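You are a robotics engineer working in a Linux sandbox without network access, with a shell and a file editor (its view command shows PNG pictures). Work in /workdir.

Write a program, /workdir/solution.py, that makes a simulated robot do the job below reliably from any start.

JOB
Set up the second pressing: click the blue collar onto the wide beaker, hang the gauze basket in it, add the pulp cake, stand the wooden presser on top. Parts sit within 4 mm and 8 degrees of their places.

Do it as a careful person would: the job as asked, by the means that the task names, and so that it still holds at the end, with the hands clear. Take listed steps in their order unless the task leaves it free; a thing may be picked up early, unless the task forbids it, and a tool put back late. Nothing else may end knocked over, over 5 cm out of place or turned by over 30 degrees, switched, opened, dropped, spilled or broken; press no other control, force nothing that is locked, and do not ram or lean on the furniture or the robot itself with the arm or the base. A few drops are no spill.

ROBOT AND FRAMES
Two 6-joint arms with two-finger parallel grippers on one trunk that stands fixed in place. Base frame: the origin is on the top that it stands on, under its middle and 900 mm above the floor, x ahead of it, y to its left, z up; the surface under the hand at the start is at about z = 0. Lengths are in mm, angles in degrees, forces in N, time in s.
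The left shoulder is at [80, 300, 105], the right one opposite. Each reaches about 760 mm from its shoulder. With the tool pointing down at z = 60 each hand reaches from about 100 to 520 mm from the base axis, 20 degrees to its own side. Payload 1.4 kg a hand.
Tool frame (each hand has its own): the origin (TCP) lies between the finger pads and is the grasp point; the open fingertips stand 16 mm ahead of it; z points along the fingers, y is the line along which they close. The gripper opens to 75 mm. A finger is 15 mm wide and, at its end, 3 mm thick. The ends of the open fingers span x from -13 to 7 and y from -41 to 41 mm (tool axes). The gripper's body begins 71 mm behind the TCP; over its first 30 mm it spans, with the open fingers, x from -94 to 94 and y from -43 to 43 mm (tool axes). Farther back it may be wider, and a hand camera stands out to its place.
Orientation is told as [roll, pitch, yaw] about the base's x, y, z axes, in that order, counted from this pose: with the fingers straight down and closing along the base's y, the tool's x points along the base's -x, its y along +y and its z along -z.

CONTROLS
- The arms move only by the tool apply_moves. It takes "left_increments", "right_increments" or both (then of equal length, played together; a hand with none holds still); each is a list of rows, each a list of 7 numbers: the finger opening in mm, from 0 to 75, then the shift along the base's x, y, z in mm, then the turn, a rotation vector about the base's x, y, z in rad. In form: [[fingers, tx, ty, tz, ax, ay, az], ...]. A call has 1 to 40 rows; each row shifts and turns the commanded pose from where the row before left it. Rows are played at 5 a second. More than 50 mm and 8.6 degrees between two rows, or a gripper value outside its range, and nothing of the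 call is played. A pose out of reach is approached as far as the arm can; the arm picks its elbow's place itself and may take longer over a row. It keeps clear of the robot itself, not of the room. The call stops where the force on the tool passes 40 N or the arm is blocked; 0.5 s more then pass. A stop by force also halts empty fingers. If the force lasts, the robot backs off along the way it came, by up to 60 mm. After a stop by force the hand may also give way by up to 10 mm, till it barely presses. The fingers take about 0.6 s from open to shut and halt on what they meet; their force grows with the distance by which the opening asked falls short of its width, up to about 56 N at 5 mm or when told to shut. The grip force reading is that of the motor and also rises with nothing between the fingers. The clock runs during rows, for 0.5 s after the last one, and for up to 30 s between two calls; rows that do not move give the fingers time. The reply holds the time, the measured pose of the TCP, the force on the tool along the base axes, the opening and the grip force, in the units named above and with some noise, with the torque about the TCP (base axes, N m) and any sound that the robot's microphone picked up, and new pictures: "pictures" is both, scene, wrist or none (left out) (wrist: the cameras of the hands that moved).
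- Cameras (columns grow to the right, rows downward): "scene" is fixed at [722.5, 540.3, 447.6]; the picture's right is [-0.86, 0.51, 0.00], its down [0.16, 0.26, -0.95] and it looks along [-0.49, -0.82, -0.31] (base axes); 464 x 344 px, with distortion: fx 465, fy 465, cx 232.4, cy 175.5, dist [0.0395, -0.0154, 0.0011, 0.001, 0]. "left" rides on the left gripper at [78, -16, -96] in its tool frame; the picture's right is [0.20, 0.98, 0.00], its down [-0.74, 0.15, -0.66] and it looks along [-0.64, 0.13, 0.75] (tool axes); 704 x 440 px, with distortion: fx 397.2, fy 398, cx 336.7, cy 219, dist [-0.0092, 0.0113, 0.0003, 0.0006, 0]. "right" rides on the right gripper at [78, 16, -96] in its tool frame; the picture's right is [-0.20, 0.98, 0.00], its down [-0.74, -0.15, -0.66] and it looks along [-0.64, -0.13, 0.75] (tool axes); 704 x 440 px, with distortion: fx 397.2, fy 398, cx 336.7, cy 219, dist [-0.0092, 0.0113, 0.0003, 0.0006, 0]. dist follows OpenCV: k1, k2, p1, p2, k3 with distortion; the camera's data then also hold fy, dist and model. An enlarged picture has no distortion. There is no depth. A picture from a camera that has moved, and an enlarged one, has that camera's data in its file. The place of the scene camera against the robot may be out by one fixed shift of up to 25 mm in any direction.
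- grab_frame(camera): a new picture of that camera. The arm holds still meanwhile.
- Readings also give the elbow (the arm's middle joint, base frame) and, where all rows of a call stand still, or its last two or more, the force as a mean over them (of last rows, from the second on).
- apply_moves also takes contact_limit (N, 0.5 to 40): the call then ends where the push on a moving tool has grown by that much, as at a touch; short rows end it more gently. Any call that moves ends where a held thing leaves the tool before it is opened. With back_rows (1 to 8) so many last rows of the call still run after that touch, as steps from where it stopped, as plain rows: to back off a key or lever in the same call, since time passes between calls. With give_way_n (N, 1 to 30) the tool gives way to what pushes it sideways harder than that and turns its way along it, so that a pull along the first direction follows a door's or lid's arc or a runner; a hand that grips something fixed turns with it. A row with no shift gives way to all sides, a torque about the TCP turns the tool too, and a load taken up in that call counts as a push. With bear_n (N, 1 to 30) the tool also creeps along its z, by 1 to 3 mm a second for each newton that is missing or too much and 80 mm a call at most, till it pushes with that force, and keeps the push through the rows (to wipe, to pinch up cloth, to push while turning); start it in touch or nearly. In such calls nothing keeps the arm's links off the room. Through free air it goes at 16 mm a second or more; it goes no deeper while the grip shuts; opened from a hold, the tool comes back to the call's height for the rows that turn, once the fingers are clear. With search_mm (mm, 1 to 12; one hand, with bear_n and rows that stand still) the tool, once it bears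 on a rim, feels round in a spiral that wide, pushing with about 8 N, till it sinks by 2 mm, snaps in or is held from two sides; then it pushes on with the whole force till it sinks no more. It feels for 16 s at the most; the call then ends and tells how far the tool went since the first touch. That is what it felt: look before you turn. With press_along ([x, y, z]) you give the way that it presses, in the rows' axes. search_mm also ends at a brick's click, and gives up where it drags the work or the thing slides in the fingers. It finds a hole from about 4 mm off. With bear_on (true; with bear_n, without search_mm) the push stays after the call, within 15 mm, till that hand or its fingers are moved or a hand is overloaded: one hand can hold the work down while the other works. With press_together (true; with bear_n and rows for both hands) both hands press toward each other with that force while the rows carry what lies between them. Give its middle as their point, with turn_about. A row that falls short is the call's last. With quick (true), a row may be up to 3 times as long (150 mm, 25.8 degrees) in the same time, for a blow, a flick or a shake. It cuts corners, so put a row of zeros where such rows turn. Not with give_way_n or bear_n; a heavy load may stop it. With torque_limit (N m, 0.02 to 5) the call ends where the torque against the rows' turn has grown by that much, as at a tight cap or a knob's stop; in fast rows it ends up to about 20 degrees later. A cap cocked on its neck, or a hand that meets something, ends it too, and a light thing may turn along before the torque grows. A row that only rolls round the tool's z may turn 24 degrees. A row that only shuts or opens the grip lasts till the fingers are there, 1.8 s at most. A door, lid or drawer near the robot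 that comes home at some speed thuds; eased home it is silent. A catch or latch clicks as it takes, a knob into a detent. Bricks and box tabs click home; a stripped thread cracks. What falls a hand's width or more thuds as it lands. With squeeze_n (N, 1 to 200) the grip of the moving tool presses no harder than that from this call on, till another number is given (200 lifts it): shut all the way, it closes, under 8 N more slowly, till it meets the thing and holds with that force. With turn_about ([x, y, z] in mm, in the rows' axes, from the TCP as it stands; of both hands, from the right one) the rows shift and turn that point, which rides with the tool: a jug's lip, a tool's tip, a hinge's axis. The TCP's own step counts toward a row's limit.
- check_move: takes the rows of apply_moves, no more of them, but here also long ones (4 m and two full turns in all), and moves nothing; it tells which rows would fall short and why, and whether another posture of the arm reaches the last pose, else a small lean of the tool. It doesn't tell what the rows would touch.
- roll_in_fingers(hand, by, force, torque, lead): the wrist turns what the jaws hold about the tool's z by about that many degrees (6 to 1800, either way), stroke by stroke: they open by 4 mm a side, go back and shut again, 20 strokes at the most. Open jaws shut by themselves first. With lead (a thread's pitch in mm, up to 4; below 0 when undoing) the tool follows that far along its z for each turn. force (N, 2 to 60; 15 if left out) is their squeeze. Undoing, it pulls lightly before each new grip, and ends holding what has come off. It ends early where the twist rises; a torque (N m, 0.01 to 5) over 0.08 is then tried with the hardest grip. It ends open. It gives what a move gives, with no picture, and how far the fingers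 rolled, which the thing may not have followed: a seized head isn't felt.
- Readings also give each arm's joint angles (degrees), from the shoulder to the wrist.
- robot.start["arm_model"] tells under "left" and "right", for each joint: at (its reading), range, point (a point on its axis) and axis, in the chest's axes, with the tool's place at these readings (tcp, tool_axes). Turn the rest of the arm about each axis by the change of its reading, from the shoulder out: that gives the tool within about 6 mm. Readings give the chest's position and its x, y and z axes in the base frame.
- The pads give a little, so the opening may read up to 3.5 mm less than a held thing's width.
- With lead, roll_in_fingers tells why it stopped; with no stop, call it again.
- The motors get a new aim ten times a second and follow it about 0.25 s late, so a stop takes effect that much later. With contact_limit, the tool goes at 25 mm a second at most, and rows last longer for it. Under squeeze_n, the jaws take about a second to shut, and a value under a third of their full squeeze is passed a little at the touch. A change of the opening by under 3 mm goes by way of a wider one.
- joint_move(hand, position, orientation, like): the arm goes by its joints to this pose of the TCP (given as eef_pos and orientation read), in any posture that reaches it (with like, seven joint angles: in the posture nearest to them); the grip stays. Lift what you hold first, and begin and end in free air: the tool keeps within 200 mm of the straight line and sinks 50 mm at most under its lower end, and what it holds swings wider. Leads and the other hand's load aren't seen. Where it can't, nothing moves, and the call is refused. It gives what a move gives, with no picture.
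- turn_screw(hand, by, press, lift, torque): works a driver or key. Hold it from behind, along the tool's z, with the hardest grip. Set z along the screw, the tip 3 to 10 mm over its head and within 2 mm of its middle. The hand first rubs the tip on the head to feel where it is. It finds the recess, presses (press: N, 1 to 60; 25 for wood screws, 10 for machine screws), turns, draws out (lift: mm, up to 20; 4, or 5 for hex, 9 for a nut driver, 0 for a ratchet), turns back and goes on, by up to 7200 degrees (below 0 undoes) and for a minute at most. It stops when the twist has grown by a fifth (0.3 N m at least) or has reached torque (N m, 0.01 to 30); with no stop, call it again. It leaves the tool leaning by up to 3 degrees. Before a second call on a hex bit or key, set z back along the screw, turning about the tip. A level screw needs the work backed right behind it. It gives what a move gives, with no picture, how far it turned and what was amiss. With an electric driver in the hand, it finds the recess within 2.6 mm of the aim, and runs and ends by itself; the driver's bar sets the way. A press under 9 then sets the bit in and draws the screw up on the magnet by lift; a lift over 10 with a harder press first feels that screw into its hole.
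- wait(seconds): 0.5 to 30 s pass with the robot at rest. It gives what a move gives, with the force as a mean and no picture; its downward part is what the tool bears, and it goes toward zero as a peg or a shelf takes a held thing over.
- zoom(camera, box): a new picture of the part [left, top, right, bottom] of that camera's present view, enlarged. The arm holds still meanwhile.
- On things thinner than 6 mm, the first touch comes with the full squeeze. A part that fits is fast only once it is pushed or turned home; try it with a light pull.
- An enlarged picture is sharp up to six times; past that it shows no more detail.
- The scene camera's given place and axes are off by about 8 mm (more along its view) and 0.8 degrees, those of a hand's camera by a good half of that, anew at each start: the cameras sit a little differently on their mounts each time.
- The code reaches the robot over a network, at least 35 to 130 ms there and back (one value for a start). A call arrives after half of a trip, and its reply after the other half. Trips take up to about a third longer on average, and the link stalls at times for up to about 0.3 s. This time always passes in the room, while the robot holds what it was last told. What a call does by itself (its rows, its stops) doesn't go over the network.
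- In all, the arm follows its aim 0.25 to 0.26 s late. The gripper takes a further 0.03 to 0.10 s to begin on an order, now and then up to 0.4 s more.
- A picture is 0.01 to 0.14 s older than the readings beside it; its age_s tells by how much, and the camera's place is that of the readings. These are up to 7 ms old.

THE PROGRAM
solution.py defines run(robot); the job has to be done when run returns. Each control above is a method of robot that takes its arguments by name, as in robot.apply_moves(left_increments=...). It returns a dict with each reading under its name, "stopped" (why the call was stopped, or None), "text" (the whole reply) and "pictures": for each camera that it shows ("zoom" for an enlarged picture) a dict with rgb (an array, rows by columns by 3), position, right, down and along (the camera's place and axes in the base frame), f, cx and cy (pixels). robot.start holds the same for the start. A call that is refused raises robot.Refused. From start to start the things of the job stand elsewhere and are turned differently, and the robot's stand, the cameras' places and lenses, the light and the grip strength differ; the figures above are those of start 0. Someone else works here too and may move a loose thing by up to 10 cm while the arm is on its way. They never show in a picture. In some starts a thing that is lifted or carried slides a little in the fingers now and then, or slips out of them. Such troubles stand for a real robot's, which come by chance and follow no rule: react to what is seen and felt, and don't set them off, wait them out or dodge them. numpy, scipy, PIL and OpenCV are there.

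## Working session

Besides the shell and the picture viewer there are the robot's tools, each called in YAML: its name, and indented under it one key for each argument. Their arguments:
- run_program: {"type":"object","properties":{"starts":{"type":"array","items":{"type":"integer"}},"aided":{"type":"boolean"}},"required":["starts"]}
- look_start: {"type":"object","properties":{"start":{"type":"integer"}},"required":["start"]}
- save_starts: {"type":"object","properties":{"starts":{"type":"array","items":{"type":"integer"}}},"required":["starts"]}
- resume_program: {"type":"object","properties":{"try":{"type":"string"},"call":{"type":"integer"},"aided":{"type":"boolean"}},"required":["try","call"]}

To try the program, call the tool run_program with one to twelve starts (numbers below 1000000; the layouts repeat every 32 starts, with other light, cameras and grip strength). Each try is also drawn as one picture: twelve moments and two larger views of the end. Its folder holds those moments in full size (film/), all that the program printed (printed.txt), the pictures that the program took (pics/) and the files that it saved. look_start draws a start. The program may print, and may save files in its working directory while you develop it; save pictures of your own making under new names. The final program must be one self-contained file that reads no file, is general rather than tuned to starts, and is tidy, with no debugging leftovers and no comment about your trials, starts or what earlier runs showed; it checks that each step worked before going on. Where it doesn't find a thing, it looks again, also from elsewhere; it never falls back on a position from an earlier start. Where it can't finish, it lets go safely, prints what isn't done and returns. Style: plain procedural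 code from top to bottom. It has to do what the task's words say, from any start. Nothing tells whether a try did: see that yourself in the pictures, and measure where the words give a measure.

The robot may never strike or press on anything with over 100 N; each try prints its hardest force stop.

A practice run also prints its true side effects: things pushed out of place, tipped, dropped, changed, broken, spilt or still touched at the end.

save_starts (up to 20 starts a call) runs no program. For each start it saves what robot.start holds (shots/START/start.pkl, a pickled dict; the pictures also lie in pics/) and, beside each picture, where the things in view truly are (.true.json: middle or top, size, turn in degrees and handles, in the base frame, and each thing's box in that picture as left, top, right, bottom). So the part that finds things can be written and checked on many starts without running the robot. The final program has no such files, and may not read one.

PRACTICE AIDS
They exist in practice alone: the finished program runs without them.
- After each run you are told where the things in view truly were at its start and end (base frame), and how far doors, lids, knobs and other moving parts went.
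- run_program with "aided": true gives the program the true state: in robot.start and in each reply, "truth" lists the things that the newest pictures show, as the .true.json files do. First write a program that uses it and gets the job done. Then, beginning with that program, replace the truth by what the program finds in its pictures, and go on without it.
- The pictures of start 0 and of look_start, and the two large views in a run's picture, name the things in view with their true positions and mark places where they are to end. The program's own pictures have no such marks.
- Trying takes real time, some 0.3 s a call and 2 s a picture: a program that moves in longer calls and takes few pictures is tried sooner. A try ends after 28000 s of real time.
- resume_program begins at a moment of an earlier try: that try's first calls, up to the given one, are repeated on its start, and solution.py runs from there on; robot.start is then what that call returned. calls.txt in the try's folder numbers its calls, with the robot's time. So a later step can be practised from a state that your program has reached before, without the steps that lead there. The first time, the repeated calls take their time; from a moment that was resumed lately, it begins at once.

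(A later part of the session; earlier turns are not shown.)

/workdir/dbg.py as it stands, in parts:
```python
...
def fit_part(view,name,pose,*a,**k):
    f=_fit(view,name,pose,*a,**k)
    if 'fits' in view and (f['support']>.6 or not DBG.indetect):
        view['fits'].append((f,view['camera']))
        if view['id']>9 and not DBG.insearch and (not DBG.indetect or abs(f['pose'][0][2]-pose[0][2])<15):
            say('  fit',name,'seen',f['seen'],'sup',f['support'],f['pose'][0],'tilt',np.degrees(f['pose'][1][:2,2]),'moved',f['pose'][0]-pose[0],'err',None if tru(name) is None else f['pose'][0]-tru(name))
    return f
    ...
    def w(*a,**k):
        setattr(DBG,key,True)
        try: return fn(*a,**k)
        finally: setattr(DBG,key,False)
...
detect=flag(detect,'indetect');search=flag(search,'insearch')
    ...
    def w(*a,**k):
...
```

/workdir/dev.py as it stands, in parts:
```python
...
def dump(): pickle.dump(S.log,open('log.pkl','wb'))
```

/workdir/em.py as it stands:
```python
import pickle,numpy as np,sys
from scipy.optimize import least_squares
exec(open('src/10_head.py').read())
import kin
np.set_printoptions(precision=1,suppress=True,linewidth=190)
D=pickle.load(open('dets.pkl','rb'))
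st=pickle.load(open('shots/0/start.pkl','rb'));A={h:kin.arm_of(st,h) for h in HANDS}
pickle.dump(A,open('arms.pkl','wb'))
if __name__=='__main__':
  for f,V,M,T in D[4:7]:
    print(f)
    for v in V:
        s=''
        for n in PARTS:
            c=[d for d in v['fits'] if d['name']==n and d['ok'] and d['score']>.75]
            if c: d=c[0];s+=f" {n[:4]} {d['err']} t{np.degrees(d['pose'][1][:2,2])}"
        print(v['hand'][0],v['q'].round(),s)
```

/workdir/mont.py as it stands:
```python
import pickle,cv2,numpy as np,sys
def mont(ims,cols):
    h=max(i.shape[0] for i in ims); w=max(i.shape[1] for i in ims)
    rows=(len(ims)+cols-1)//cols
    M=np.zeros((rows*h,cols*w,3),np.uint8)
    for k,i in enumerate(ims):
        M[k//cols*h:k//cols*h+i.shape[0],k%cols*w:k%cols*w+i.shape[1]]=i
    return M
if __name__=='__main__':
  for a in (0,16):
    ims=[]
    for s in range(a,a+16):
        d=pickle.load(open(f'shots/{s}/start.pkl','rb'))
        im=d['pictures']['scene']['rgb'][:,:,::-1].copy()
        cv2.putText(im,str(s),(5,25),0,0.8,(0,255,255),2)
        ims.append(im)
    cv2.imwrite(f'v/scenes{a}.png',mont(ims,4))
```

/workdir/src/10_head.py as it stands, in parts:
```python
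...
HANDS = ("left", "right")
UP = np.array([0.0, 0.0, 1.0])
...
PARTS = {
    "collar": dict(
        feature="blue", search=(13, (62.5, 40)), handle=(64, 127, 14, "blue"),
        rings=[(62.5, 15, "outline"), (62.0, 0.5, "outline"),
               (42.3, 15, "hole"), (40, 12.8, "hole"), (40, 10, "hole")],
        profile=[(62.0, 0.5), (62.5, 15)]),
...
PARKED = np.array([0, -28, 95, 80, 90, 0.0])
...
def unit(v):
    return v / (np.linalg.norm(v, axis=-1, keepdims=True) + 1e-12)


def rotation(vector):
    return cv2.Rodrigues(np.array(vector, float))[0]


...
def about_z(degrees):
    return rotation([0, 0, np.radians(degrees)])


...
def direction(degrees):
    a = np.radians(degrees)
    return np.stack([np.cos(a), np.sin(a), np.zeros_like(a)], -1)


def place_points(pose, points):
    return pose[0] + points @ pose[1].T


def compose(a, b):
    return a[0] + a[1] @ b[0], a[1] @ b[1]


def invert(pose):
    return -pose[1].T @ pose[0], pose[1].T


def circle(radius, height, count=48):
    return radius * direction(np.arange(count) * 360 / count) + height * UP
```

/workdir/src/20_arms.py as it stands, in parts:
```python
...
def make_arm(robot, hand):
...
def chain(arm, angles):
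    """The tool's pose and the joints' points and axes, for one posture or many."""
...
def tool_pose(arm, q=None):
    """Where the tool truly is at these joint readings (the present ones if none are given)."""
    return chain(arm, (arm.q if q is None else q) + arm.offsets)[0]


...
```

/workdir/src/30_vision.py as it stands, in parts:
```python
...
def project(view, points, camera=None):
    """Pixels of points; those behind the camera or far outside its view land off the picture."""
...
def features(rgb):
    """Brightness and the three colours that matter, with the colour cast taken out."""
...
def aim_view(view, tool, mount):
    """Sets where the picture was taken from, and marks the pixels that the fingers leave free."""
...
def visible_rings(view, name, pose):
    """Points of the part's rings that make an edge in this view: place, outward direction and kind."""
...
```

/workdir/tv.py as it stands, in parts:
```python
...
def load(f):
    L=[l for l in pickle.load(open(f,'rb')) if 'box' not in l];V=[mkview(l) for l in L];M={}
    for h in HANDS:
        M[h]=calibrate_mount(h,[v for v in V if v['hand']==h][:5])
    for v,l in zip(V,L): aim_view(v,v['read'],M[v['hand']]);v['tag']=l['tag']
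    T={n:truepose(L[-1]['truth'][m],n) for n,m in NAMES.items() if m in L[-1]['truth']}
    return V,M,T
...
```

```bash
cd /workdir && cat src/60_job.py dbg.py mv.py
```

```text
# ---------------------------------------------------------------- the job

def above_all(arm, pose, floor=CLEAR):
    """The pose raised so that the hand and its load are over the floor."""
    return raised(pose, max(0, floor - place_points(pose, carried_points(arm))[:, 2].min()))


def high_posture(arm, pose):
    return solve(arm, above_all(arm, pose), solve(arm, pose)[0], lever=40)[0]


def rise(arm):
    return glide(arm, above_all(arm, tool_pose(arm)), 12, lever=40)


def check_load(arm, view):
    """Measures how the load lies in the fingers; returns the view with the load marked, or None if it isn't there."""
    name, local = arm.load
    fit = fit_part(view, name, compose(view["tool"], local), (3, 3), 12)
    if fit["support"] < 0.5:
        return None
    arm.load = name, compose(invert(view["tool"]), fit["pose"])
    return hide(view, name, fit["pose"])


def sight(cell, arm, name, near):
    """Looks at a part from close by, from up to three places; returns whether it was seen."""
    tried = []
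    while len(tried) < 3:
        tried.append(viewpoint(cell, arm, name, cell.poses[name], near, tried))
        travel(arm, tried[-1])
        view = take_view(arm)
        if arm.load:
            view = check_load(arm, view) or view
        expected = cell.poses[name]
        fits = [fit for fit in detect(view, name, expected[0], 120, (5, 2))
                if fit["score"] > 0.6 and abs(fit["pose"][0][2] - expected[0][2]) < 14]
        if fits:
            adopt(cell, view, fits[0])
            return True
    return False


def adopt(cell, view, fit):
    name, earlier = fit["name"], cell.poses[fit["name"]]
    local = compose(invert(view["tool"]), fit["pose"])
    if earlier[0][2] < 20:
        cell.moves[name] += np.linalg.norm((fit["pose"][0] - earlier[0])[:2]) > 20
        record(cell, view, fit)
        calibrate(cell)
    pose = level(compose(tool_pose(view["arm"], view["q"]), local))
    cell.poses[name] = pose[0], pose[1] if fit.get("handle") else earlier[1]


def pick(cell, plan):
    arm, name, step = plan.arm, plan.name, STEPS[plan.name]
    hover = height_of(name) - step["pinch"][1] + 22

    def grasp():
        return grasp_pose(name, cell.poses[name][0], plan.pick_yaw, plan.pitch, plan.side)

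    arm.grip = step["opening"]
    if not sight(cell, arm, name, high_posture(arm, grasp())):
        return False
    travel(arm, high_posture(arm, grasp()))
    glide(arm, raised(grasp(), hover), 14)
    view = take_view(arm)
    fit = fit_part(view, name, cell.poses[name], (1.5, 1), 10)
    if fit["support"] > 0.6:
        adopt(cell, view, fit)
    settle(arm, raised(grasp(), hover), 1.5)
    glide(arm, grasp(), 6)
    settle(arm, grasp())
    set_grip(arm, 0, step["squeeze"])
    arm.load = name, compose(invert(tool_pose(arm)), cell.poses.pop(name))
    cell.moves[name] += 1
    take_view(arm)
    glide(arm, raised(tool_pose(arm), 15), 5)
    rise(arm)
    return check_load(arm, take_view(arm)) is not None


def put(cell, plan):
    arm, name, step = plan.arm, plan.name, STEPS[plan.name]
    onto = step["onto"]

    def holding(height):
        """The tool's pose with its load level over the target, at the planned heading."""
        upright = swing(arm.load[1][1][:, 2], UP)
        axes = about_z(plan.put_yaw + 90 - heading(upright[:, 1])) @ upright
        return cell.poses[onto][0] + height * UP - axes @ arm.load[1][0], axes

    if not sight(cell, arm, onto, high_posture(arm, holding(step["entry"]))):
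        return False
    travel(arm, high_posture(arm, holding(step["entry"])))
    glide(arm, holding(step["entry"] + 10))
    settle(arm, holding(step["entry"] + 10))
    view = take_view(arm)
    view = check_load(arm, view) or view
    fit_part(view, onto, cell.poses[onto], (1.5, 1), 7)
    settle(arm, holding(step["entry"] + 5))
    take_view(arm)
    glide(arm, holding(step["seat"] - 2), 3)
    take_view(arm)
    if name == "collar":
        play(arm, np.zeros((10, 6)), bear_n=15, press_along=[0, 0, -1])
        take_view(arm)
    cell.poses[name] = level(compose(tool_pose(arm), arm.load[1]), cell.poses[onto][0][2] + step["seat"])
    set_grip(arm, step["width"] + (5 if name == "cake" else 14))
    arm.load = None
    take_view(arm)
    glide(arm, raised(tool_pose(arm), 35), 7)
    rise(arm)
    return sight(cell, arm, name, arm.q)


def run(robot):
    cell = SimpleNamespace(arms=[make_arm(robot, hand) for hand in HANDS], poses={}, sightings=[],
                           moves=dict.fromkeys(PARTS, 0))
    survey(cell)
    for name in STEPS:
        plan = plan_transfer(cell, name, cell.arms)
        if not (pick(cell, plan) and put(cell, plan)):
            return
        travel(plan.arm, PARKED)


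# ======== development hooks
import pickle,time,functools,os
np.set_printoptions(precision=1,suppress=True,linewidth=220)
DBG=SimpleNamespace(truth={},views=[],n=0,cell=None,t0=time.time(),depth=0,calls=0)
NAMES={'collar':'blue collar','beaker':'wide steel beaker','basket':'gauze basket','cake':'pulp cake','presser':'wooden presser','tumbler':'steel tumbler'}
def truepose(t,n):
    o={'collar':32.5,'basket':35.5}.get(n,0);c=np.array(t['centre'],float)-o*direction(np.array(t['yaw'],float));c[2]=t['foot_top_z'][0];return c
def tru(n):
    t=DBG.truth.get(NAMES[n]);return None if t is None else truepose(t,n)
def say(*a): print('  '*DBG.depth+' '.join(str(round(float(x),2)) if isinstance(x,(float,np.floating)) else str(x) for x in a))
_note=note
def note(arm,reply):
    _note(arm,reply);DBG.calls+=1
    for t in reply.get('truth') or []: DBG.truth[t['name']]=t
    DBG.last=reply
    if reply.get('stopped'): say('STOPPED',DBG.calls-2,reply['stopped'],reply[arm.hand+'_force'])
    for l in reply.get('text','').splitlines():
        if not l.startswith(('left','right','time_s','chest','truth','stopped')) and reply is not arm.robot.start and 'picture' not in l and len(l)<300 and l.strip(): say('TEXT',l)
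    return reply
_take=take_view
def take_view(arm):
    v=_take(arm);v['rgb']=DBG.last['pictures'][arm.hand]['rgb'];v['id']=len(DBG.views)+DBG.first;v['fits']=[];v['load']=arm.load;v['truth']=dict(DBG.truth);v['offsets']=arm.offsets;DBG.views.append(v)
    if v['id']>9: say('view',v['id'],'call',DBG.calls-2,'tcp',tool_pose(arm)[0],'open',arm.opening,'F',DBG.last[arm.hand+'_force'],DBG.last[arm.hand+'_gripper_force'],*[f"{n} {tru(n)} t{DBG.truth[NAMES[n]].get('tilt','')}" for n in NAMES if tru(n) is not None and (tru(n)[2]>4 or n=='beaker' or arm.load and arm.load[0]==n)])
    return v
_fit=fit_part
def fit_part(view,name,pose,*a,**k):
    f=_fit(view,name,pose,*a,**k)
    if 'fits' in view and (f['support']>.6 or not DBG.indetect):
        view['fits'].append((f,view['camera']))
        if view['id']>9 and not DBG.insearch and (not DBG.indetect or abs(f['pose'][0][2]-pose[0][2])<15):
            say('  fit',name,'seen',f['seen'],'sup',f['support'],f['pose'][0],'tilt',np.degrees(f['pose'][1][:2,2]),'moved',f['pose'][0]-pose[0],'err',None if tru(name) is None else f['pose'][0]-tru(name))
    return f
DBG.indetect=DBG.insearch=False
def flag(fn,key):
    def w(*a,**k):
        setattr(DBG,key,True)
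        try: return fn(*a,**k)
        finally: setattr(DBG,key,False)
    return w
detect=flag(detect,'indetect');search=flag(search,'insearch')
def checkpoint(cell,tag):
    r=cell.arms[0].robot
    for x in cell.arms: x.robot=None
    pickle.dump((cell,DBG.truth),open('cp_%s_%d.pkl'%(tag,DBG.calls-2),'wb'))
    for x in cell.arms: x.robot=r
def restore(robot,f):
    cell,DBG.truth=pickle.load(open(f,'rb'));DBG.calls=int(f[:-4].split('_')[-1])+2
    for x in cell.arms: x.robot=robot
    DBG.first=10;return cell
DBG.first=0
def traced(fn):
    def w(*a,**k):
        if a and hasattr(a[0],'poses'): DBG.cell=a[0]
        if fn.__name__=='plan_transfer': checkpoint(a[0],a[1])
        say('>',fn.__name__,*[x for x in a if isinstance(x,str)],'t',round(time.time()-DBG.t0));DBG.depth+=1
        r=fn(*a,**k);DBG.depth-=1
        if fn.__name__=='survey':
            c=a[0];say('offsets',*[x.offsets for x in c.arms])
            for n,p in c.poses.items(): say(n,p[0],round(heading(p[1][:,0])),len([s for s in c.sightings if s['name']==n]),'err',None if tru(n) is None else p[0]-tru(n))
        elif fn.__name__=='plan_transfer': say('plan',r.arm.hand,*[f'{k} {v:.1f}' for k,v in vars(r).items() if k not in('arm','name')])
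        elif isinstance(r,(bool,np.bool_,str)) and r is not True: say('<',fn.__name__,r)
        return r
    return w
for _n in('survey','plan_transfer','pick','put','sight','click','verify','refind','nudge'):
    if _n in globals(): globals()[_n]=traced(globals()[_n])
def show(v):
    im=(255*(v['rgb'][:,:,::-1]/255)**.75*(0.75+.25*v['free'][...,None])).astype(np.uint8).copy()
    for f,cam in v['fits']:
        w=dict(v,camera=cam);pts,_,_=visible_rings(w,f['name'],f['pose']);u=project(w,place_points(f['pose'],pts))
        for x in u[::2]: cv2.circle(im,(int(x[0]*8),int(x[1]*8)),6,(0,255,0) if f['support']>.7 else (0,0,255),-1,cv2.LINE_AA,3)
    cv2.putText(im,str(v['id']),(5,25),0,.8,(0,255,255),2);return im
_run=run
def run(robot):
    try: _run(robot)
    finally:
        os.makedirs('dv',exist_ok=True)
        for v in DBG.views: cv2.imwrite('dv/%02d.jpg'%v['id'],show(v),[1,88])
        pickle.dump([dict({k:v[k] for k in('id','q','opening','lens','tool','camera','load','truth','offsets')},hand=v['arm'].hand,mount=v['arm'].mount,fits=[f for f,_ in v['fits']],png=cv2.imencode('.png',v['rgb'])[1]) for v in DBG.views],open('views.pkl','wb'))
        say('done',round(time.time()-DBG.t0))
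import sys,cv2,glob
from mont import mont
d=glob.glob('runs/%s*'%sys.argv[1])[0];ids=[int(x) for x in sys.argv[2].split(',')]
ims=[cv2.imread('%s/dv/%02d.jpg'%(d,i)) for i in ids];s=float(sys.argv[4]) if len(sys.argv)>4 else 1
cv2.imwrite('v/a.png',mont([cv2.resize(i,None,fx=s,fy=s,interpolation=cv2.INTER_AREA) for i in ims if i is not None],int(sys.argv[3]) if len(sys.argv)>3 else 2))
```

```bash
cd /workdir && cat kin.py tv.py ex11.py em4.py; ls runs runs/020_start41 | head -50; cat start0/pics/000_right.json | head -50
```

```text
import numpy as np
from scipy.spatial.transform import Rotation as Rot
DOWN=np.diag([-1.,1.,-1.])
J=[0,1,3,4,5,6]
def rotv(v): return Rot.from_rotvec(v).as_matrix()
def logr(R): return Rot.from_matrix(R).as_rotvec()
def rpy2R(o): return Rot.from_euler('xyz',o,degrees=True).as_matrix()@DOWN
def R2rpy(R): return Rot.from_matrix(R@DOWN).as_euler('xyz',degrees=True)
def arm_of(start,hand):
    m=start['arm_model'][hand]; c=np.array(start['chest position'])
    T=np.array(m['tool_axes']).T
    u,_,vt=np.linalg.svd(T)
    ax=np.array(m['axis'])[J]; ax/=np.linalg.norm(ax,axis=1)[:,None]
    return dict(at=np.array(m['at'])[J],lo=np.array(m['range'])[J,0],hi=np.array(m['range'])[J,1],pt=np.array(m['point'])[J]+c,ax=ax,tcp=np.array(m['tcp'])+c,R=u@vt)
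def fk(a,q,jac=False):
    R=np.eye(3);t=np.zeros(3);P=[];A=[]
    for i in range(6):
        P.append(R@a['pt'][i]+t);A.append(R@a['ax'][i])
        Ri=rotv(a['ax'][i]*np.radians(q[i]-a['at'][i]))
        t=t+R@(a['pt'][i]-Ri@a['pt'][i]);R=R@Ri
    p=R@a['tcp']+t
    if jac:
        P=np.array(P);A=np.array(A)
        return p,R@a['R'],np.vstack([np.cross(A,p-P).T,A.T]),P
    return p,R@a['R']
def ik(a,p,R,q0,margin=2):
    q=np.array(q0,float)
    W=np.array([1,1,1,200,200,200.])
    for _ in range(60):
        p1,R1,Jm,_=fk(a,q,True)
        e=np.r_[p-p1,logr(R@R1.T)]*W
        if np.linalg.norm(e)<0.05:break
        Jw=Jm*W[:,None]
        dq=np.degrees(np.linalg.solve(Jw.T@Jw+25*np.eye(6),Jw.T@e))
        dq*=min(1,20/np.abs(dq).max())
        q=np.clip(q+dq,a['lo']+margin,a['hi']-margin)
    return q,np.linalg.norm(e)
import pickle,glob,sys,time
exec(open('src/10_head.py').read()+open('src/30_vision.py').read())
np.set_printoptions(precision=1,suppress=True,linewidth=170)
NAMES={'collar':'blue collar','beaker':'wide steel beaker','basket':'gauze basket','cake':'pulp cake','presser':'wooden presser','tumbler':'steel tumbler'}
def truepose(t,n):
    o={'collar':32.5,'basket':35.5}.get(n,0);c=np.array(t['centre'],float)-o*direction(np.array(t['yaw'],float));c[2]=t['foot_top_z'][0];return c,about_z(t['yaw'])
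def mkview(l):
    p=l['pic'];h=l['hand'];v=features(p['rgb']);v.update(rgb=p['rgb'],hand=h,lens=(p['f'],p['fy'],p['cx'],p['cy'],*p['dist'][:4]),opening=l['read'][h+'_opening'],q=np.array(l['read'][h+'_joint angles'])[[0,1,3,4,5,6]])
    A=np.array([p['right'],p['down'],p['along']]).T;u,_,vt=np.linalg.svd(A)
    v['read']=compose((np.array(p['position']),u@vt),invert(nominal_mount(h)));return v
def load(f):
    L=[l for l in pickle.load(open(f,'rb')) if 'box' not in l];V=[mkview(l) for l in L];M={}
    for h in HANDS:
        M[h]=calibrate_mount(h,[v for v in V if v['hand']==h][:5])
    for v,l in zip(V,L): aim_view(v,v['read'],M[v['hand']]);v['tag']=l['tag']
    T={n:truepose(L[-1]['truth'][m],n) for n,m in NAMES.items() if m in L[-1]['truth']}
    return V,M,T
def show(v,fits,col=(0,255,0)):
    im=(255*(v['rgb'][:,:,::-1]/255)**.75*(0.7+.3*v['free'][...,None])).astype(np.uint8).copy()
    for f in fits:
        pts,_,_=visible_rings(v,f['name'],f['pose'])
        if 'handle' in PARTS[f['name']] and f.get('handle'): pts=np.vstack([pts,[[x,0,PARTS[f['name']]['handle'][2]] for x in range(60,120,5)]])
        u=project(v,place_points(f['pose'],pts))
        for x in u[::2]: cv2.circle(im,(int(x[0]*8),int(x[1]*8)),6,f.get('col',col),-1,cv2.LINE_AA,3)
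        c=u.mean(0);cv2.putText(im,'%s %.2f %.2f'%(f['name'][:4],f['support'],f['seen']),(int(c[0])-40,int(c[1])),0,.5,(0,255,255),1,cv2.LINE_AA)
    return im
if __name__=='__main__':
    out=[];X=pickle.load(open('mounts.pkl','rb'));k=0
    for f in sorted(glob.glob('runs/009*/log.pkl'))+sorted(glob.glob('runs/010*/log.pkl')):
        t0=time.time();V,M,T=load(f)
        if '010' in f:
            print('mount diff',[M[h][0]-nominal_mount(h)[0]-X[k+i][:3]+[2,0,.5] for i,h in enumerate(HANDS)]);k+=2
        for v in V:
            v['fits']=[]
            for n in PARTS:
                z=2 if n=='cake' else 0
                for d in detect(v,n,np.r_[v['camera'][0][:2],z],380,count=5):
                    d['err']=d['pose'][0]-T[n][0] if n in T else np.full(3,99.);d['ok']=np.linalg.norm(d['err'][:2])<35;d['col']=(0,255,0) if d['ok'] else (0,0,255);v['fits'].append(d)
        print(f,round(time.time()-t0),{n:(max([round(d['score'],2) for v in V if v['tag'] in('survey','cal') for d in v['fits'] if d['name']==n and d['ok']]+[0]).__float__(),max([round(d['score'],2) for v in V for d in v['fits'] if d['name']==n and not d['ok']]+[0]).__float__()) for n in PARTS})
        out.append((f,[{k:v[k] for k in('hand','q','read','fits','tag','camera')} for v in V],M,T))
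        from mont import mont
        cv2.imwrite('v/d_%s.png'%f.split('/')[1],mont([show(v,v['fits']) for v in V],3))
    pickle.dump(out,open('dets.pkl','wb'))
def _run(robot):
    cell=SimpleNamespace(arms=[make_arm(robot,h) for h in HANDS],poses={},sightings=[],moves=dict.fromkeys(PARTS,0))
    for arm in cell.arms:
        glide(arm,(tool_pose(arm)[0]+[-30,0,90],rotation([0,-0.26,0])@TOOL_DOWN),20);travel(arm,FIRST_LOOK)
        own=[take_view(arm)]+views_from(arm,SURVEY);arm.mount=calibrate_mount(arm.hand,own)
    rng=np.random.default_rng(0)
    for n in PARTS:
        if tru(n) is not None: cell.poses[n]=tru(n),about_z(DBG.truth[NAMES[n]]['yaw'])
    for arm in cell.arms:
        for n in('collar','beaker','basket','cake','presser'):
            if n not in cell.poses: continue
            o=cell.poses[n][0]-arm.points[0];r=np.hypot(*o[:2])
            if r>430: continue
            for k in range(5 if n in('collar','beaker','basket') else 3):
                yaw=heading(o)+rng.uniform(-65,65);pitch=rng.uniform(0,20);arm.grip=[46,26,75][k%3]
                g=grasp_pose(n if n in STEPS else 'basket',cell.poses[n][0],yaw,pitch,rng.choice([-1,1]))
                q=viewpoint(cell,arm,n,cell.poses[n],high_posture(arm,g),[np.zeros(6)]*k)
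                if can_reach(arm,[q]): travel(arm,q);take_view(arm)
        travel(arm,PARKED)
from em import *
def model(x,h,q):
    a=A[h];p0,R0,Jm,P=kin.fk(a,q,True)
    t=kin.fk(a,q+x[:6]);return (p0,R0),(t[0]+t[1]@x[9:12],t[1]@rotation(np.radians(x[6:9])))
def res(x,h,V,M,T,sig):
    out=[]
    for v in V:
        if v['hand']!=h: continue
        r,t=model(x*sig,h,v['q']);tool=compose(compose(t,invert(r)),v['read']);m=M[h]
        X=compose(compose(tool,m),invert(v['camera']))
        for n in('collar','beaker','basket'):
            c=[d for d in v['fits'] if d['name']==n and d['ok'] and d['score']>.8]
            if not c or n not in T: continue
            d=c[0];P1=compose(X,d['pose']);piv=PARTS[n]['search'][0]*UP
            e=np.r_[place_points(P1,piv)-place_points(T[n],piv),np.cross(UP,P1[1][:,2])[:2]]
            C=np.linalg.inv(d['information']+np.diag([1e-4,1e-4,1e-4,10,10]))+np.diag([1,1,1,np.radians(.7)**2,np.radians(.7)**2])
            out.append(np.linalg.cholesky(np.linalg.inv(C)).T@e)
    return np.r_[np.concatenate(out),x]
SIG={'J2':[2]*6+[.01]*6,'J2+m':[2]*6+[.4]*3+[.5]*3,'J.4+T3':[.4]*6+[3]*3+[1]*3,'J1+T3':[1]*6+[3]*3+[1]*3,'J2+T2':[2]*6+[2]*3+[1]*3}
tot={k:0 for k in SIG}
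for f,V,M,T in D:
    for h in HANDS:
        n=sum(d['name'] in('collar','beaker','basket') and d['ok'] and d['score']>.8 for v in V if v['hand']==h for d in v['fits'])
        if n<4: continue
        line=f'{f[5:16]} {h[0]} {n}'
        for k,sig in SIG.items():
            sig=np.array(sig);s=least_squares(res,np.zeros(12),args=(h,V,M,T,sig),loss='soft_l1');ev=s.cost+.5*np.linalg.slogdet(s.jac.T@s.jac+1e-3*np.eye(12))[1];tot[k]+=ev;line+=f' {k} {ev:.0f}'
            if k=='J2+T2':
                x=s.x*sig;line+=f' {x[:6]} {x[6:9]}'
                for q in([30,0,110,70,90,0],[30,20,80,75,90,60]):
                    r,t=model(x,h,np.array(q,float));line+=f' dp{t[0]-r[0]} a{np.degrees(np.linalg.norm(rotation_vector(t[1]@r[1].T))):.1f}'
        print(line)
print(tot)
runs:
002_start1
004_start1
005_start1
006_start1
007_start27
008_start17
009_start32
009_start43
009_start53
009_start56
010_start35
010_start41
010_start44
010_start47
010_start54
010_start62
010_start85
011_start35
011_start41
012_start35
013_start41
014_start41
015_start41
016_start41
017_start41
018_start41
019_start41
020_start41
020_start44
020_start47
020_start54

runs/020_start41:
calls.txt
dv
film
film.png
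pics
printed.txt
solution.py
views.pkl
{"position": [320.4, -280.5, 222.2], "right": [0.197, 0.9804, 0.0091], "down": [0.7464, -0.156, 0.647], "along": [0.6357, -0.1206, -0.7624], "f": 397.2, "cx": 336.7, "cy": 219.0, "fy": 398.0, "dist": [-0.0092, 0.0113, 0.0003, 0.0006, 0], "model": "radial", "age_s": 0.05}
```

View /workdir/start0/pics/000_scene.png

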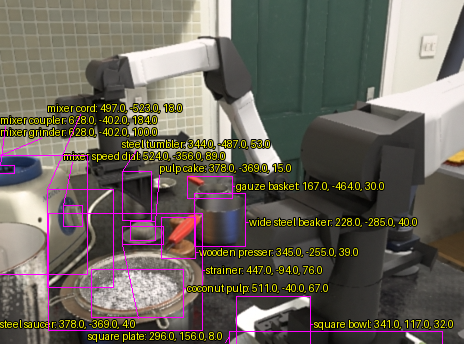

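```bash
cd /workdir && cat > lib.py <<'EOF'
import pickle,glob,sys,time
exec(''.join(open(f).read() for f in sorted(glob.glob('/workdir/src/*.py'))))
np.set_printoptions(precision=1,suppress=True,linewidth=190)
NAMES={'collar':'blue collar','beaker':'wide steel beaker','basket':'gauze basket','cake':'pulp cake','presser':'wooden presser','tumbler':'steel tumbler'}
def truepose(t,n):
    o={'collar':32.5,'basket':35.5}.get(n,0);c=np.array(t['centre'],float)-o*direction(np.array(t['yaw'],float));c[2]=t['foot_top_z'][0];return c,about_z(t['yaw'])
def arms_of(s):
    st=pickle.load(open('/workdir/shots/%d/start.pkl'%(s%32),'rb'));r=SimpleNamespace(start=st)
    return {h:make_arm(r,h) for h in HANDS}
def views_of(d):
    V=pickle.load(open(d+'/views.pkl','rb'));A=arms_of(int(d.split('start')[-1]));M={v['hand']:v['mount'] for v in V}
    for h in M: A[h].mount=M[h]
    out=[]
    for v in V:
        rgb=cv2.imdecode(v['png'],1);w=dict(v,**features(rgb),rgb=rgb,arm=A[v['hand']]);A[v['hand']].lens=v['lens'];del w['png']
        out.append(aim_view(w,v['tool'],M[v['hand']]))
    return out,A
def show(v,fits,col=(0,255,0)):
    im=(255*(v['rgb'][:,:,::-1]/255)**.75*(0.75+.25*v['free'][...,None])).astype(np.uint8).copy()
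    for f in fits:
        pts,_,_=visible_rings(v,f['name'],f['pose']);u=project(v,place_points(f['pose'],pts))
        for x in u[::2]: cv2.circle(im,(int(x[0]*8),int(x[1]*8)),6,f.get('col',col),-1,cv2.LINE_AA,3)
    cv2.putText(im,str(v['id']),(5,25),0,.8,(0,255,255),2);return im
EOF
cat > k1.py <<'EOF'
from lib import *
out=[]
for d in sorted(glob.glob('runs/020*')):
    V,A=views_of(d);t0=time.time()
    print(d,len(V),np.abs(tool_pose(V[3]['arm'],V[3]['q'])[0]-V[3]['tool'][0]).max())
    T={n:truepose(V[-1]['truth'][m],n) for n,m in NAMES.items() if m in V[-1]['truth']}
    S=[]
    for v in V:
        for n in T:
            u=project(v,T[n][0]+PARTS[n]['search'][0]*UP)
            if not(-40<u[0]<740 and -40<u[1]<480): continue
            fs=[f for f in detect(v,n,T[n][0],55,(12,4)) if f['score']>.65 and abs(f['pose'][0][2]-T[n][0][2])<30]
            if fs:
                f=fs[0];f2=fit_part(v,n,f['pose'],(20,6),3)
                S.append(dict(id=v['id'],hand=v['hand'],q=v['q'],name=n,local=compose(invert(v['tool']),f2['pose']),tool=v['tool'],info=f2['information'],seen=f2['seen'],support=f2['support'],opening=v['opening']))
    print(len(S),time.time()-t0)
    for a in A.values(): a.robot=None
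    out.append((d,A,T,S))
pickle.dump(out,open('k1.pkl','wb'))
EOF
python3 k1.py
```

```text
runs/020_start41 36 0.27951508986780027
76 12.366459369659424
runs/020_start44 36 0.1538003436901363
86 11.508999109268188
runs/020_start47 41 0.25482182396774533
86 12.286072015762329
runs/020_start54 44 0.23991630954390075
92 13.064685583114624
```

```bash
cd /workdir && cat > k2.py <<'EOF'
from lib import *
D=pickle.load(open('k1.pkl','rb'))
def errs(x,arm,S,T):
    q=np.array([s['q'] for s in S]);p,R=chain(arm,q+x[:6])[0]
    p=p+R@x[9:12];R=R@rotation(np.radians(x[6:9]))
    E=[]
    for s,pp,RR in zip(S,p,R):
        P=compose((pp,RR),s['local']);piv=PARTS[s['name']]['search'][0]*UP
        E.append(np.r_[place_points(P,piv)-place_points(T[s['name']],piv),np.cross(UP,P[1][:,2])[:2]])
    return np.array(E)
def W(s):
    rough=3.0 if s['name'] in('cake','presser','tumbler') else 1
    C=np.linalg.inv(s['info']+np.diag([1e-4,1e-4,1e-4,10,10]))+np.diag(np.square(rough*np.array([.7,.7,.7,.012,.012])))
    return np.linalg.cholesky(np.linalg.inv(C)).T
def fit(arm,S,T,sig):
    Ws=np.array([W(s) for s in S])
    f=lambda x:np.r_[(Ws@errs(x*sig,arm,S,T)[...,None]).ravel(),x]
    r=least_squares(f,np.zeros(12),loss='soft_l1');return r.x*sig,r.cost+.5*np.linalg.slogdet(r.jac.T@r.jac+1e-3*np.eye(12))[1]
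SIG={'J':[1.5,.6,.6,1.3,2,2]+[.01]*6,'J2':[2]*6+[.01]*6,'J+r':[1.5,.6,.6,1.3,2,2]+[.5]*3+[.01]*3,'J+r+t':[1.5,.6,.6,1.3,2,2]+[.5]*3+[1]*3,'J+R+t':[1.5,.6,.6,1.3,2,2]+[2]*3+[1]*3,'j+R':[.5]*6+[3]*3+[1]*3}
if __name__=='__main__':
  tot=dict.fromkeys(SIG,0);ALL={n:[] for n in NAMES}
  for d,A,T,S in D:
    for h in HANDS:
        s=[x for x in S if x['hand']==h]
        line=f'{d[9:]} {h[0]} {len(s)}'
        for k,sig in SIG.items():
            x,ev=fit(A[h],s,T,np.array(sig));tot[k]+=ev;line+=f' {k} {ev:.0f}'
            if k=='J+r+t': X=x
        E=errs(X,A[h],s,T);print(line,X)
        for e,x in zip(E,s):
            eye=compose(x['tool'],A[h].mount)[0];ray=unit(T[x['name']][0]+PARTS[x['name']]['search'][0]*UP-eye);fw=unit(ray*[1,1,0]);side=np.cross(UP,fw);dist=np.linalg.norm(T[x['name']][0]-eye)
            ALL[x['name']].append([e[:3]@ray/dist*100,e[:3]@side,e[:3]@np.cross(ray,side),np.degrees(e[3:]@side[:2]),np.degrees(e[3:]@fw[:2]),*e[:3],dist,x['seen']])
  print(tot)
  np.set_printoptions(precision=2)
  for n,a in ALL.items():
    a=np.array(a);print(n,len(a),'median',np.median(a,0),'\n    mad',1.48*np.median(np.abs(a-np.median(a,0)),0))
EOF
python3 k2.py
```

```text
start41 l 14 J 57 J2 59 J+r 49 J+r+t 48 J+R+t 51 j+R 49 [-0.2  0.3  0.3  0.1 -0.8  1.  -0.1 -0.3 -0.  -1.3 -0.1  0.5]
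start41 r 62 J 454 J2 454 J+r 426 J+r+t 422 J+R+t 424 j+R 426 [-1.3  1.6 -0.5  1.7 -1.   1.4  0.7  0.1  0.2 -1.6 -0.5  0.2]
start44 l 38 J 163 J2 165 J+r 132 J+r+t 131 J+R+t 133 j+R 133 [-0.3 -0.1  0.5  0.9  1.5  1.7  0.  -0.7 -0.1 -1.1  0.  -1.1]
start44 r 48 J 373 J2 373 J+r 347 J+r+t 334 J+R+t 335 j+R 337 [-1.7  1.1  2.   1.1 -0.3 -0.5  0.3  0.9  0.2 -0.8 -3.4 -8.5]
start47 l 42 J 235 J2 234 J+r 225 J+r+t 219 J+R+t 221 j+R 226 [ 1.   1.7 -1.1  0.8  3.9 -1.4 -0.7 -0.4  0.2  1.5 -0.6 -1.7]
start47 r 44 J 156 J2 158 J+r 155 J+r+t 149 J+R+t 151 j+R 155 [-1.5  0.8  0.3  1.1 -2.5 -0.7 -0.  -0.5  0.1  1.2 -0.8 -2.6]
start54 l 40 J 373 J2 374 J+r 370 J+r+t 364 J+R+t 367 j+R 378 [-3.4  0.9  1.3  2.2 -4.   2.4  0.2 -0.2  0.   0.9 -0.7 -4.9]
start54 r 52 J 256 J2 257 J+r 221 J+r+t 209 J+R+t 210 j+R 211 [ 0.7  1.1 -1.  -0.3  0.5  3.9  0.9 -0.9 -0.1  1.5  4.1 -0.4]
{'J': np.float64(2066.444669820587), 'J2': np.float64(2075.551562590189), 'J+r': np.float64(1923.6689476679526), 'J+r+t': np.float64(1874.9660875660393), 'J+R+t': np.float64(1892.5551979712784), 'j+R': np.float64(1915.1067608929648)}
collar 59 median [ -0.33   0.93  -0.5    0.56   0.    -0.82   0.35   0.64 339.98   0.92] 
    mad [ 0.91  3.07  1.79  0.52  0.7   2.17  3.3   2.05 82.39  0.11]
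beaker 77 median [  0.05   0.19  -0.03   0.08  -0.05  -0.06   0.21   0.08 304.81   0.87] 
    mad [ 0.6   2.16  1.81  0.53  0.66  1.47  2.65  1.47 42.9   0.19]
basket 51 median [  0.11  -0.32   0.13  -0.57  -0.37  -1.18  -0.3   -0.5  285.32   0.96] 
    mad [ 0.68  2.48  1.77  1.3   0.87  3.45  2.81  1.34 38.15  0.05]
cake 64 median [  2.06  -1.27  -1.03   2.05  -0.85   1.71  -2.9   -5.72 363.86   1.  ] 
    mad [  1.63   4.07   2.94   2.19   3.23   4.35   6.57   3.68 102.56   0.  ]
presser 58 median [ -1.18   0.18  -1.12  -0.6    0.13  -1.65  -0.65   2.38 352.14   0.98] 
    mad [ 0.95  2.38  2.42  0.82  0.74  2.71  4.21  2.87 92.45  0.03]
tumbler 31 median [  0.29  -1.61   1.01   0.52  -0.68  -1.25  -1.1   -0.8  426.11   0.72] 
    mad [ 1.7   3.42  1.81  0.84  1.28  8.66  4.99  4.52 54.99  0.27]
```

```bash
cd /workdir && cat > k3.py <<'EOF'
from lib import *
D=pickle.load(open('k1.pkl','rb'))
from k2 import W
for d,A,T,S in D:
    V=pickle.load(open(d+'/views.pkl','rb'));prev={}
    dirs={}
    for v in V:
        p=prev.get(v['hand'],v['q']) if not(v['id']>9 and prev.get(v['hand']+'id',0)<10) else PARKED
        dirs[v['id']]=np.clip((v['q']-p)/1.5,-1,1);prev[v['hand']]=v['q'];prev[v['hand']+'id']=v['id']
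    for s in S:
        s['dir']=dirs[s['id']];arm=A[s['hand']]
        (p,R),P,X=chain(arm,s['q'])
        # gravity torque, rough masses
        pts=[(P[1]+P[2])/2,(P[2]+P[3])/2,P[4],p-100*R[:,2]];m=[1.3,.9,.5,.8];first=[1,2,3,5]
        s['tq']=np.array([sum(np.cross(c-P[j],[0,0,-9.8*mm])@X[j] for c,mm,f in zip(pts,m,first) if j<=f)/1000 for j in range(6)])
N=12+6+6+6+3
def errs(x,arm,S,T):
    q=np.array([s['q'] for s in S]);dr=np.array([s['dir'] for s in S]);tq=np.array([s['tq'] for s in S])
    p,R=chain(arm,q+x[:6]-dr*x[12:18]+tq*x[18:24]+(q-[20,-10,90,80,90,0])*x[24:30]/50)[0]
    p=p+R@x[9:12]+x[30:33];R=R@rotation(np.radians(x[6:9]))
    E=[]
    for s,pp,RR in zip(S,p,R):
        P=compose((pp,RR),s['local']);piv=PARTS[s['name']]['search'][0]*UP
        E.append(np.r_[place_points(P,piv)-place_points(T[s['name']],piv),np.cross(UP,P[1][:,2])[:2]])
    return np.array(E)
def fit(arm,S,T,sig):
    Ws=np.array([W(s) for s in S]);on=sig>0
    def full(y): x=np.zeros(N);x[on]=y*sig[on];return x
    f=lambda x:np.r_[(Ws@errs(full(x),arm,S,T)[...,None]).ravel(),x]
    r=least_squares(f,np.zeros(on.sum()),loss='soft_l1');return full(r.x),r.cost+.5*np.linalg.slogdet(r.jac.T@r.jac+1e-3*np.eye(on.sum()))[1]
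B=[1.5,1,1,1.3,2,2]+[.5]*3+[1]*3
Z=[0]*6
SIG={'base':B+Z+Z+Z+[0]*3,'back':B+[.5]*6+Z+Z+[0]*3,'sag':B+Z+[0,.3,.3,1,1,0]+Z+[0]*3,'gain':B+Z+Z+[.5]*6+[0]*3,'shift':B+Z+Z+Z+[3]*3,'all':B+[.5]*6+[0,.3,.3,1,1,0]+[.5]*6+[3]*3}
if __name__=='__main__':
  tot=dict.fromkeys(SIG,0);ALL={n:[] for n in NAMES}
  np.set_printoptions(precision=2)
  for d,A,T,S in D:
    for h in HANDS:
        s=[x for x in S if x['hand']==h and x['name'] in('collar','beaker','basket','presser')]
        line=f'{d[9:]} {h[0]} {len(s)}'
        for k,sig in SIG.items():
            X,ev=fit(A[h],s,T,np.array(sig));tot[k]+=ev;line+=f' {k} {ev:.0f}'
        E=errs(X,A[h],s,T);print(line,'\n  off',X[:6],'rot',X[6:9],'t',X[9:12],'\n  back',X[12:18],'sag',X[18:24],'gain',X[24:30],'shift',X[30:],'rms',np.sqrt((E[:,:3]**2).mean(0)))
  print(tot)
EOF
python3 k3.py
```

```text
start41 l 12 base 45 back 51 sag 44 gain 43 shift 45 all 54 
  off [-0.08 -0.11  0.17 -0.35 -0.47  0.99] rot [ 0.04 -0.1   0.01] t [-0.15 -0.39  0.06] 
  back [0.15 0.06 0.04 0.03 0.09 0.1 ] sag [0.   0.03 0.04 0.45 0.48 0.  ] gain [ 0.02  0.06 -0.25 -0.09  0.51  0.15] shift [-0.63  1.34 -1.66] rms [1.13 1.02 1.36]
start41 r 46 base 361 back 343 sag 356 gain 277 shift 163 all 149 
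  off [-0.53  0.06  0.05  3.07 -1.46  1.75] rot [ 0.69  0.03 -0.04] t [0.9  0.81 0.04] 
  back [0.27 0.16 0.01 0.13 0.07 0.07] sag [ 0.    0.16 -0.12  0.3   1.02  0.  ] gain [-0.14  0.23  0.03 -0.19 -0.11 -0.06] shift [11.99 -1.59 -3.35] rms [1.72 1.46 3.58]
start44 l 29 base 116 back 98 sag 118 gain 103 shift 97 all 93 
  off [ 0.59 -0.51  0.24  1.06  1.37  2.05] rot [-0.09 -0.39 -0.13] t [ 0.6   0.21 -0.13] 
  back [ 0.13  0.09  0.05  0.1   0.13 -0.01] sag [ 0.   -0.02  0.05  0.45  0.85  0.  ] gain [-0.13  0.09 -0.29  0.04 -0.25  0.08] shift [ 5.54  0.05 -1.43] rms [1.4  1.7  3.87]
start44 r 29 base 241 back 220 sag 228 gain 172 shift 103 all 100 
  off [-0.35  0.37 -1.19  4.27 -0.74 -0.05] rot [ 0.2   0.01 -0.05] t [ 1.12  0.27 -0.44] 
  back [0.26 0.14 0.08 0.06 0.05 0.06] sag [0.   0.13 0.33 0.86 0.68 0.  ] gain [ 0.14 -0.09  0.26 -0.38 -0.25 -0.02] shift [18.29 -0.85 -0.88] rms [1.56 1.23 2.36]
start47 l 31 base 197 back 180 sag 191 gain 141 shift 166 all 129 
  off [ 1.3  -1.05  0.03  0.63  4.05 -1.16] rot [-0.79 -0.23  0.24] t [ 1.18 -1.37 -0.44] 
  back [ 0.24  0.04 -0.04  0.05  0.1  -0.13] sag [0.   0.15 0.11 0.46 0.83 0.  ] gain [-0.05  0.24 -0.3  -0.27  0.07 -0.06] shift [ 5.3  -5.3  -0.44] rms [1.38 3.18 4.15]
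start47 r 32 base 130 back 130 sag 124 gain 122 shift 96 all 97 
  off [-0.46  0.5  -0.19  1.32 -2.86  0.22] rot [ 0.33 -0.38 -0.04] t [ 0.39  0.3  -0.58] 
  back [0.19 0.08 0.08 0.07 0.13 0.14] sag [ 0.    0.03  0.02 -0.04  0.54  0.  ] gain [ 0.01 -0.07 -0.09  0.19  0.03  0.  ] shift [ 6.88 -4.38 -0.78] rms [1.1  2.65 2.25]
start54 l 30 base 341 back 321 sag 340 gain 271 shift 120 all 118 
  off [-1.12 -0.08  0.09  3.28 -4.14  2.97] rot [-0.09  0.03 -0.04] t [ 1.24 -0.34  0.33] 
  back [0.15 0.03 0.03 0.07 0.13 0.31] sag [0.   0.05 0.13 0.71 1.34 0.  ] gain [-0.04 -0.06 -0.29 -0.39  0.27  0.14] shift [16.15  7.09 -0.49] rms [1.55 2.35 3.85]
start54 r 36 base 170 back 161 sag 153 gain 151 shift 116 all 113 
  off [ 0.38  0.73 -0.8  -0.43  0.98  3.62] rot [ 0.27 -0.15  0.03] t [-0.2   0.47  0.04] 
  back [0.19 0.07 0.1  0.11 0.11 0.14] sag [ 0.    0.09 -0.21 -0.29  0.11  0.  ] gain [-0.1  -0.02  0.25  0.09 -0.13  0.01] shift [-9.85 -1.64 -2.14] rms [2.25 5.91 4.08]
{'base': np.float64(1599.7023372374028), 'back': np.float64(1503.9747829569374), 'sag': np.float64(1555.7667713401704), 'gain': np.float64(1278.5048446151177), 'shift': np.float64(905.1706770739561), 'all': np.float64(852.3009554104432)}
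```

```bash
cd /workdir && cat > k4.py <<'EOF'
from k3 import *
np.set_printoptions(precision=1)
B=[2,2,2,3,3,3]+[.5]*3+[1]*3
SIG={'shift':B+Z+Z+Z+[15,15,15],'shift-t':B[:9]+[0]*3+Z+Z+Z+[15]*3,'shift-r':B[:6]+[0]*6+Z+Z+Z+[15]*3,'+back':B+[.2]*6+Z+Z+[15]*3,'+sag':B+Z+[0,.2,.2,1,1,0]+Z+[15]*3,'+gain':B+Z+Z+[.3]*6+[15]*3}
tot=dict.fromkeys(SIG,0)
for d,A,T,S in D:
    for h in HANDS:
        s=[x for x in S if x['hand']==h and x['name'] in('collar','beaker','basket','presser')]
        line=f'{d[9:]} {h[0]} {len(s)}'
        for k,sig in SIG.items():
            X,ev=fit(A[h],s,T,np.array(sig));tot[k]+=ev;line+=f' {k} {ev:.0f}'
            if k=='shift': x=X
        print(line,'off',x[:6],'rot',x[6:9],'t',x[9:12],'shift',x[30:])
        arm=A[h];o=[]
        for q in([0,25,75,80,90,0],[0,0,90,90,90,0],[30,0,110,70,90,0],[0,50,40,90,90,0]):
            q=np.array(q,float);p0,R0=chain(arm,q)[0];p,R=chain(arm,q+x[:6])[0];p=p+R@x[9:12]+x[30:33];o+=[p-p0]
        print('     ',*o)
print(tot)
print(A['right'].points,A['right'].axes,A['right'].zero,A['right'].tool)
EOF
python3 k4.py
```

```text
start41 l 12 shift 51 shift-t 53 shift-r 56 +back 53 +sag 51 +gain 49 off [ 0.1  0.2 -0.7  0.9 -0.9  1.3] rot [-0.  -0.2  0.1] t [-1.5 -0.7  0.3] shift [ 2.6  1.3 -5.6]
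      [ 2.8 -3.4 -3.6] [ 2.5 -3.3 -3.3] [ 0.9 -3.  -3.3] [ 2.2 -3.5 -3.9]
start41 r 46 shift 165 shift-t 169 shift-r 188 +back 150 +sag 157 +gain 158 off [-0.7  0.6 -0.2  3.  -1.5  1.7] rot [ 0.7 -0.4 -0.1] t [ 0.3  0.8 -2.6] shift [12.1 -1.1 -4.9]
      [ 0.5  1.2 -1.8] [ 1.   2.7 -0.7] [ 0.2 -3.7 -0.7] [ 0.   0.2 -2.7]
start44 l 29 shift 101 shift-t 105 shift-r 132 +back 87 +sag 93 +gain 92 off [ 0.9 -0.4  0.2  1.6  1.4  2.4] rot [-0.1 -0.9 -0. ] t [ 0.3 -0.2 -4.2] shift [ 9.1 -0.7 -5.2]
      [ 1.1 -3.9  1.5] [ 0.8 -2.1  0.7] [1.3 2.  0.8] [ 1.4 -5.2  2.1]
start44 r 29 shift 103 shift-t 106 shift-r 111 +back 97 +sag 99 +gain 98 off [-0.2  1.1 -0.2  5.1 -1.  -0. ] rot [ 0.3 -0.4 -0. ] t [ 0.2  0.1 -3.2] shift [19.1 -1.5 -5.3]
      [-0.7  0.4 -2.5] [ 0.5  0.8 -0.1] [ 0.7 -9.5 -0.2] [-1.4  0.2 -4.2]
start47 l 31 shift 169 shift-t 180 shift-r 185 +back 150 +sag 132 +gain 136 off [ 1.1  1.5 -2.5  2.7  4.1 -1.2] rot [-0.7 -0.5  0.2] t [ 2.2 -1.9 -1.7] shift [ 4.2 -4.3 -6.6]
      [ 0.8  0.1 -1.8] [0.8 2.3 1. ] [5.7 2.3 1.1] [-1.8 -1.5 -4.3]
start47 r 32 shift 101 shift-t 101 shift-r 109 +back 90 +sag 99 +gain 99 off [-0.5  0.8 -0.7  2.1 -2.8  0. ] rot [ 0.2 -0.5 -0.1] t [ 0.2  0.5 -1.5] shift [ 7.3 -3.2 -3.6]
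      [ 1.6  2.3 -1.7] [ 2.   3.4 -0.3] [-0.6 -0.2 -0.3] [ 0.7  1.5 -2.9]
start54 l 30 shift 118 shift-t 117 shift-r 121 +back 110 +sag 112 +gain 114 off [-0.9  0.7 -0.7  4.7 -4.2  3.3] rot [-0.1 -0.6 -0. ] t [ 0.7 -0.3 -0.4] shift [17.8  7.6 -5.2]
      [ 0.9 -2.2 -1.1] [ 1.3 -4.1  0.2] [-2.4  5.8  0.2] [ 0.1 -0.9 -2.2]
start54 r 36 shift 119 shift-t 119 shift-r 119 +back 107 +sag 119 +gain 115 off [-0.   1.4 -2.3 -0.   0.8  3.7] rot [ 0.3 -0.1 -0.1] t [0.1 0.8 0.3] shift [-9.9 -1.2 -3.4]
      [-0.5  0.1 -3.2] [-0.6  0.1 -0.6] [-1.3  5.2 -0.5] [-2.9  0.  -5.5]
{'shift': np.float64(927.3196146275548), 'shift-t': np.float64(949.9409196887793), 'shift-r': np.float64(1020.4113318620895), '+back': np.float64(844.2379366421802), '+sag': np.float64(861.4839355336005), '+gain': np.float64(860.9228292605383)}
[[  60.1 -300.    64. ]
 [  80.1 -299.8  104.9]
 [ 193.3 -298.7  343.4]
 [ 444.7 -296.2  364.3]
 [ 483.3 -295.9  289.8]
 [ 443.4 -295.8  255. ]] [[ 0.  0.  1.]
 [-0.  1.  0.]
 [-0.  1.  0.]
 [-0.  1.  0.]
 [-1. -0.  0.]
 [-0.  0. -1.]] [ 0.6 25.4 73.6 81.7 89.3  0.7] (array([ 397.8, -294. ,  124.5]), array([[-1.,  0., -0.],
       [ 0.,  1.,  0.],
       [ 0.,  0., -1.]]))
```

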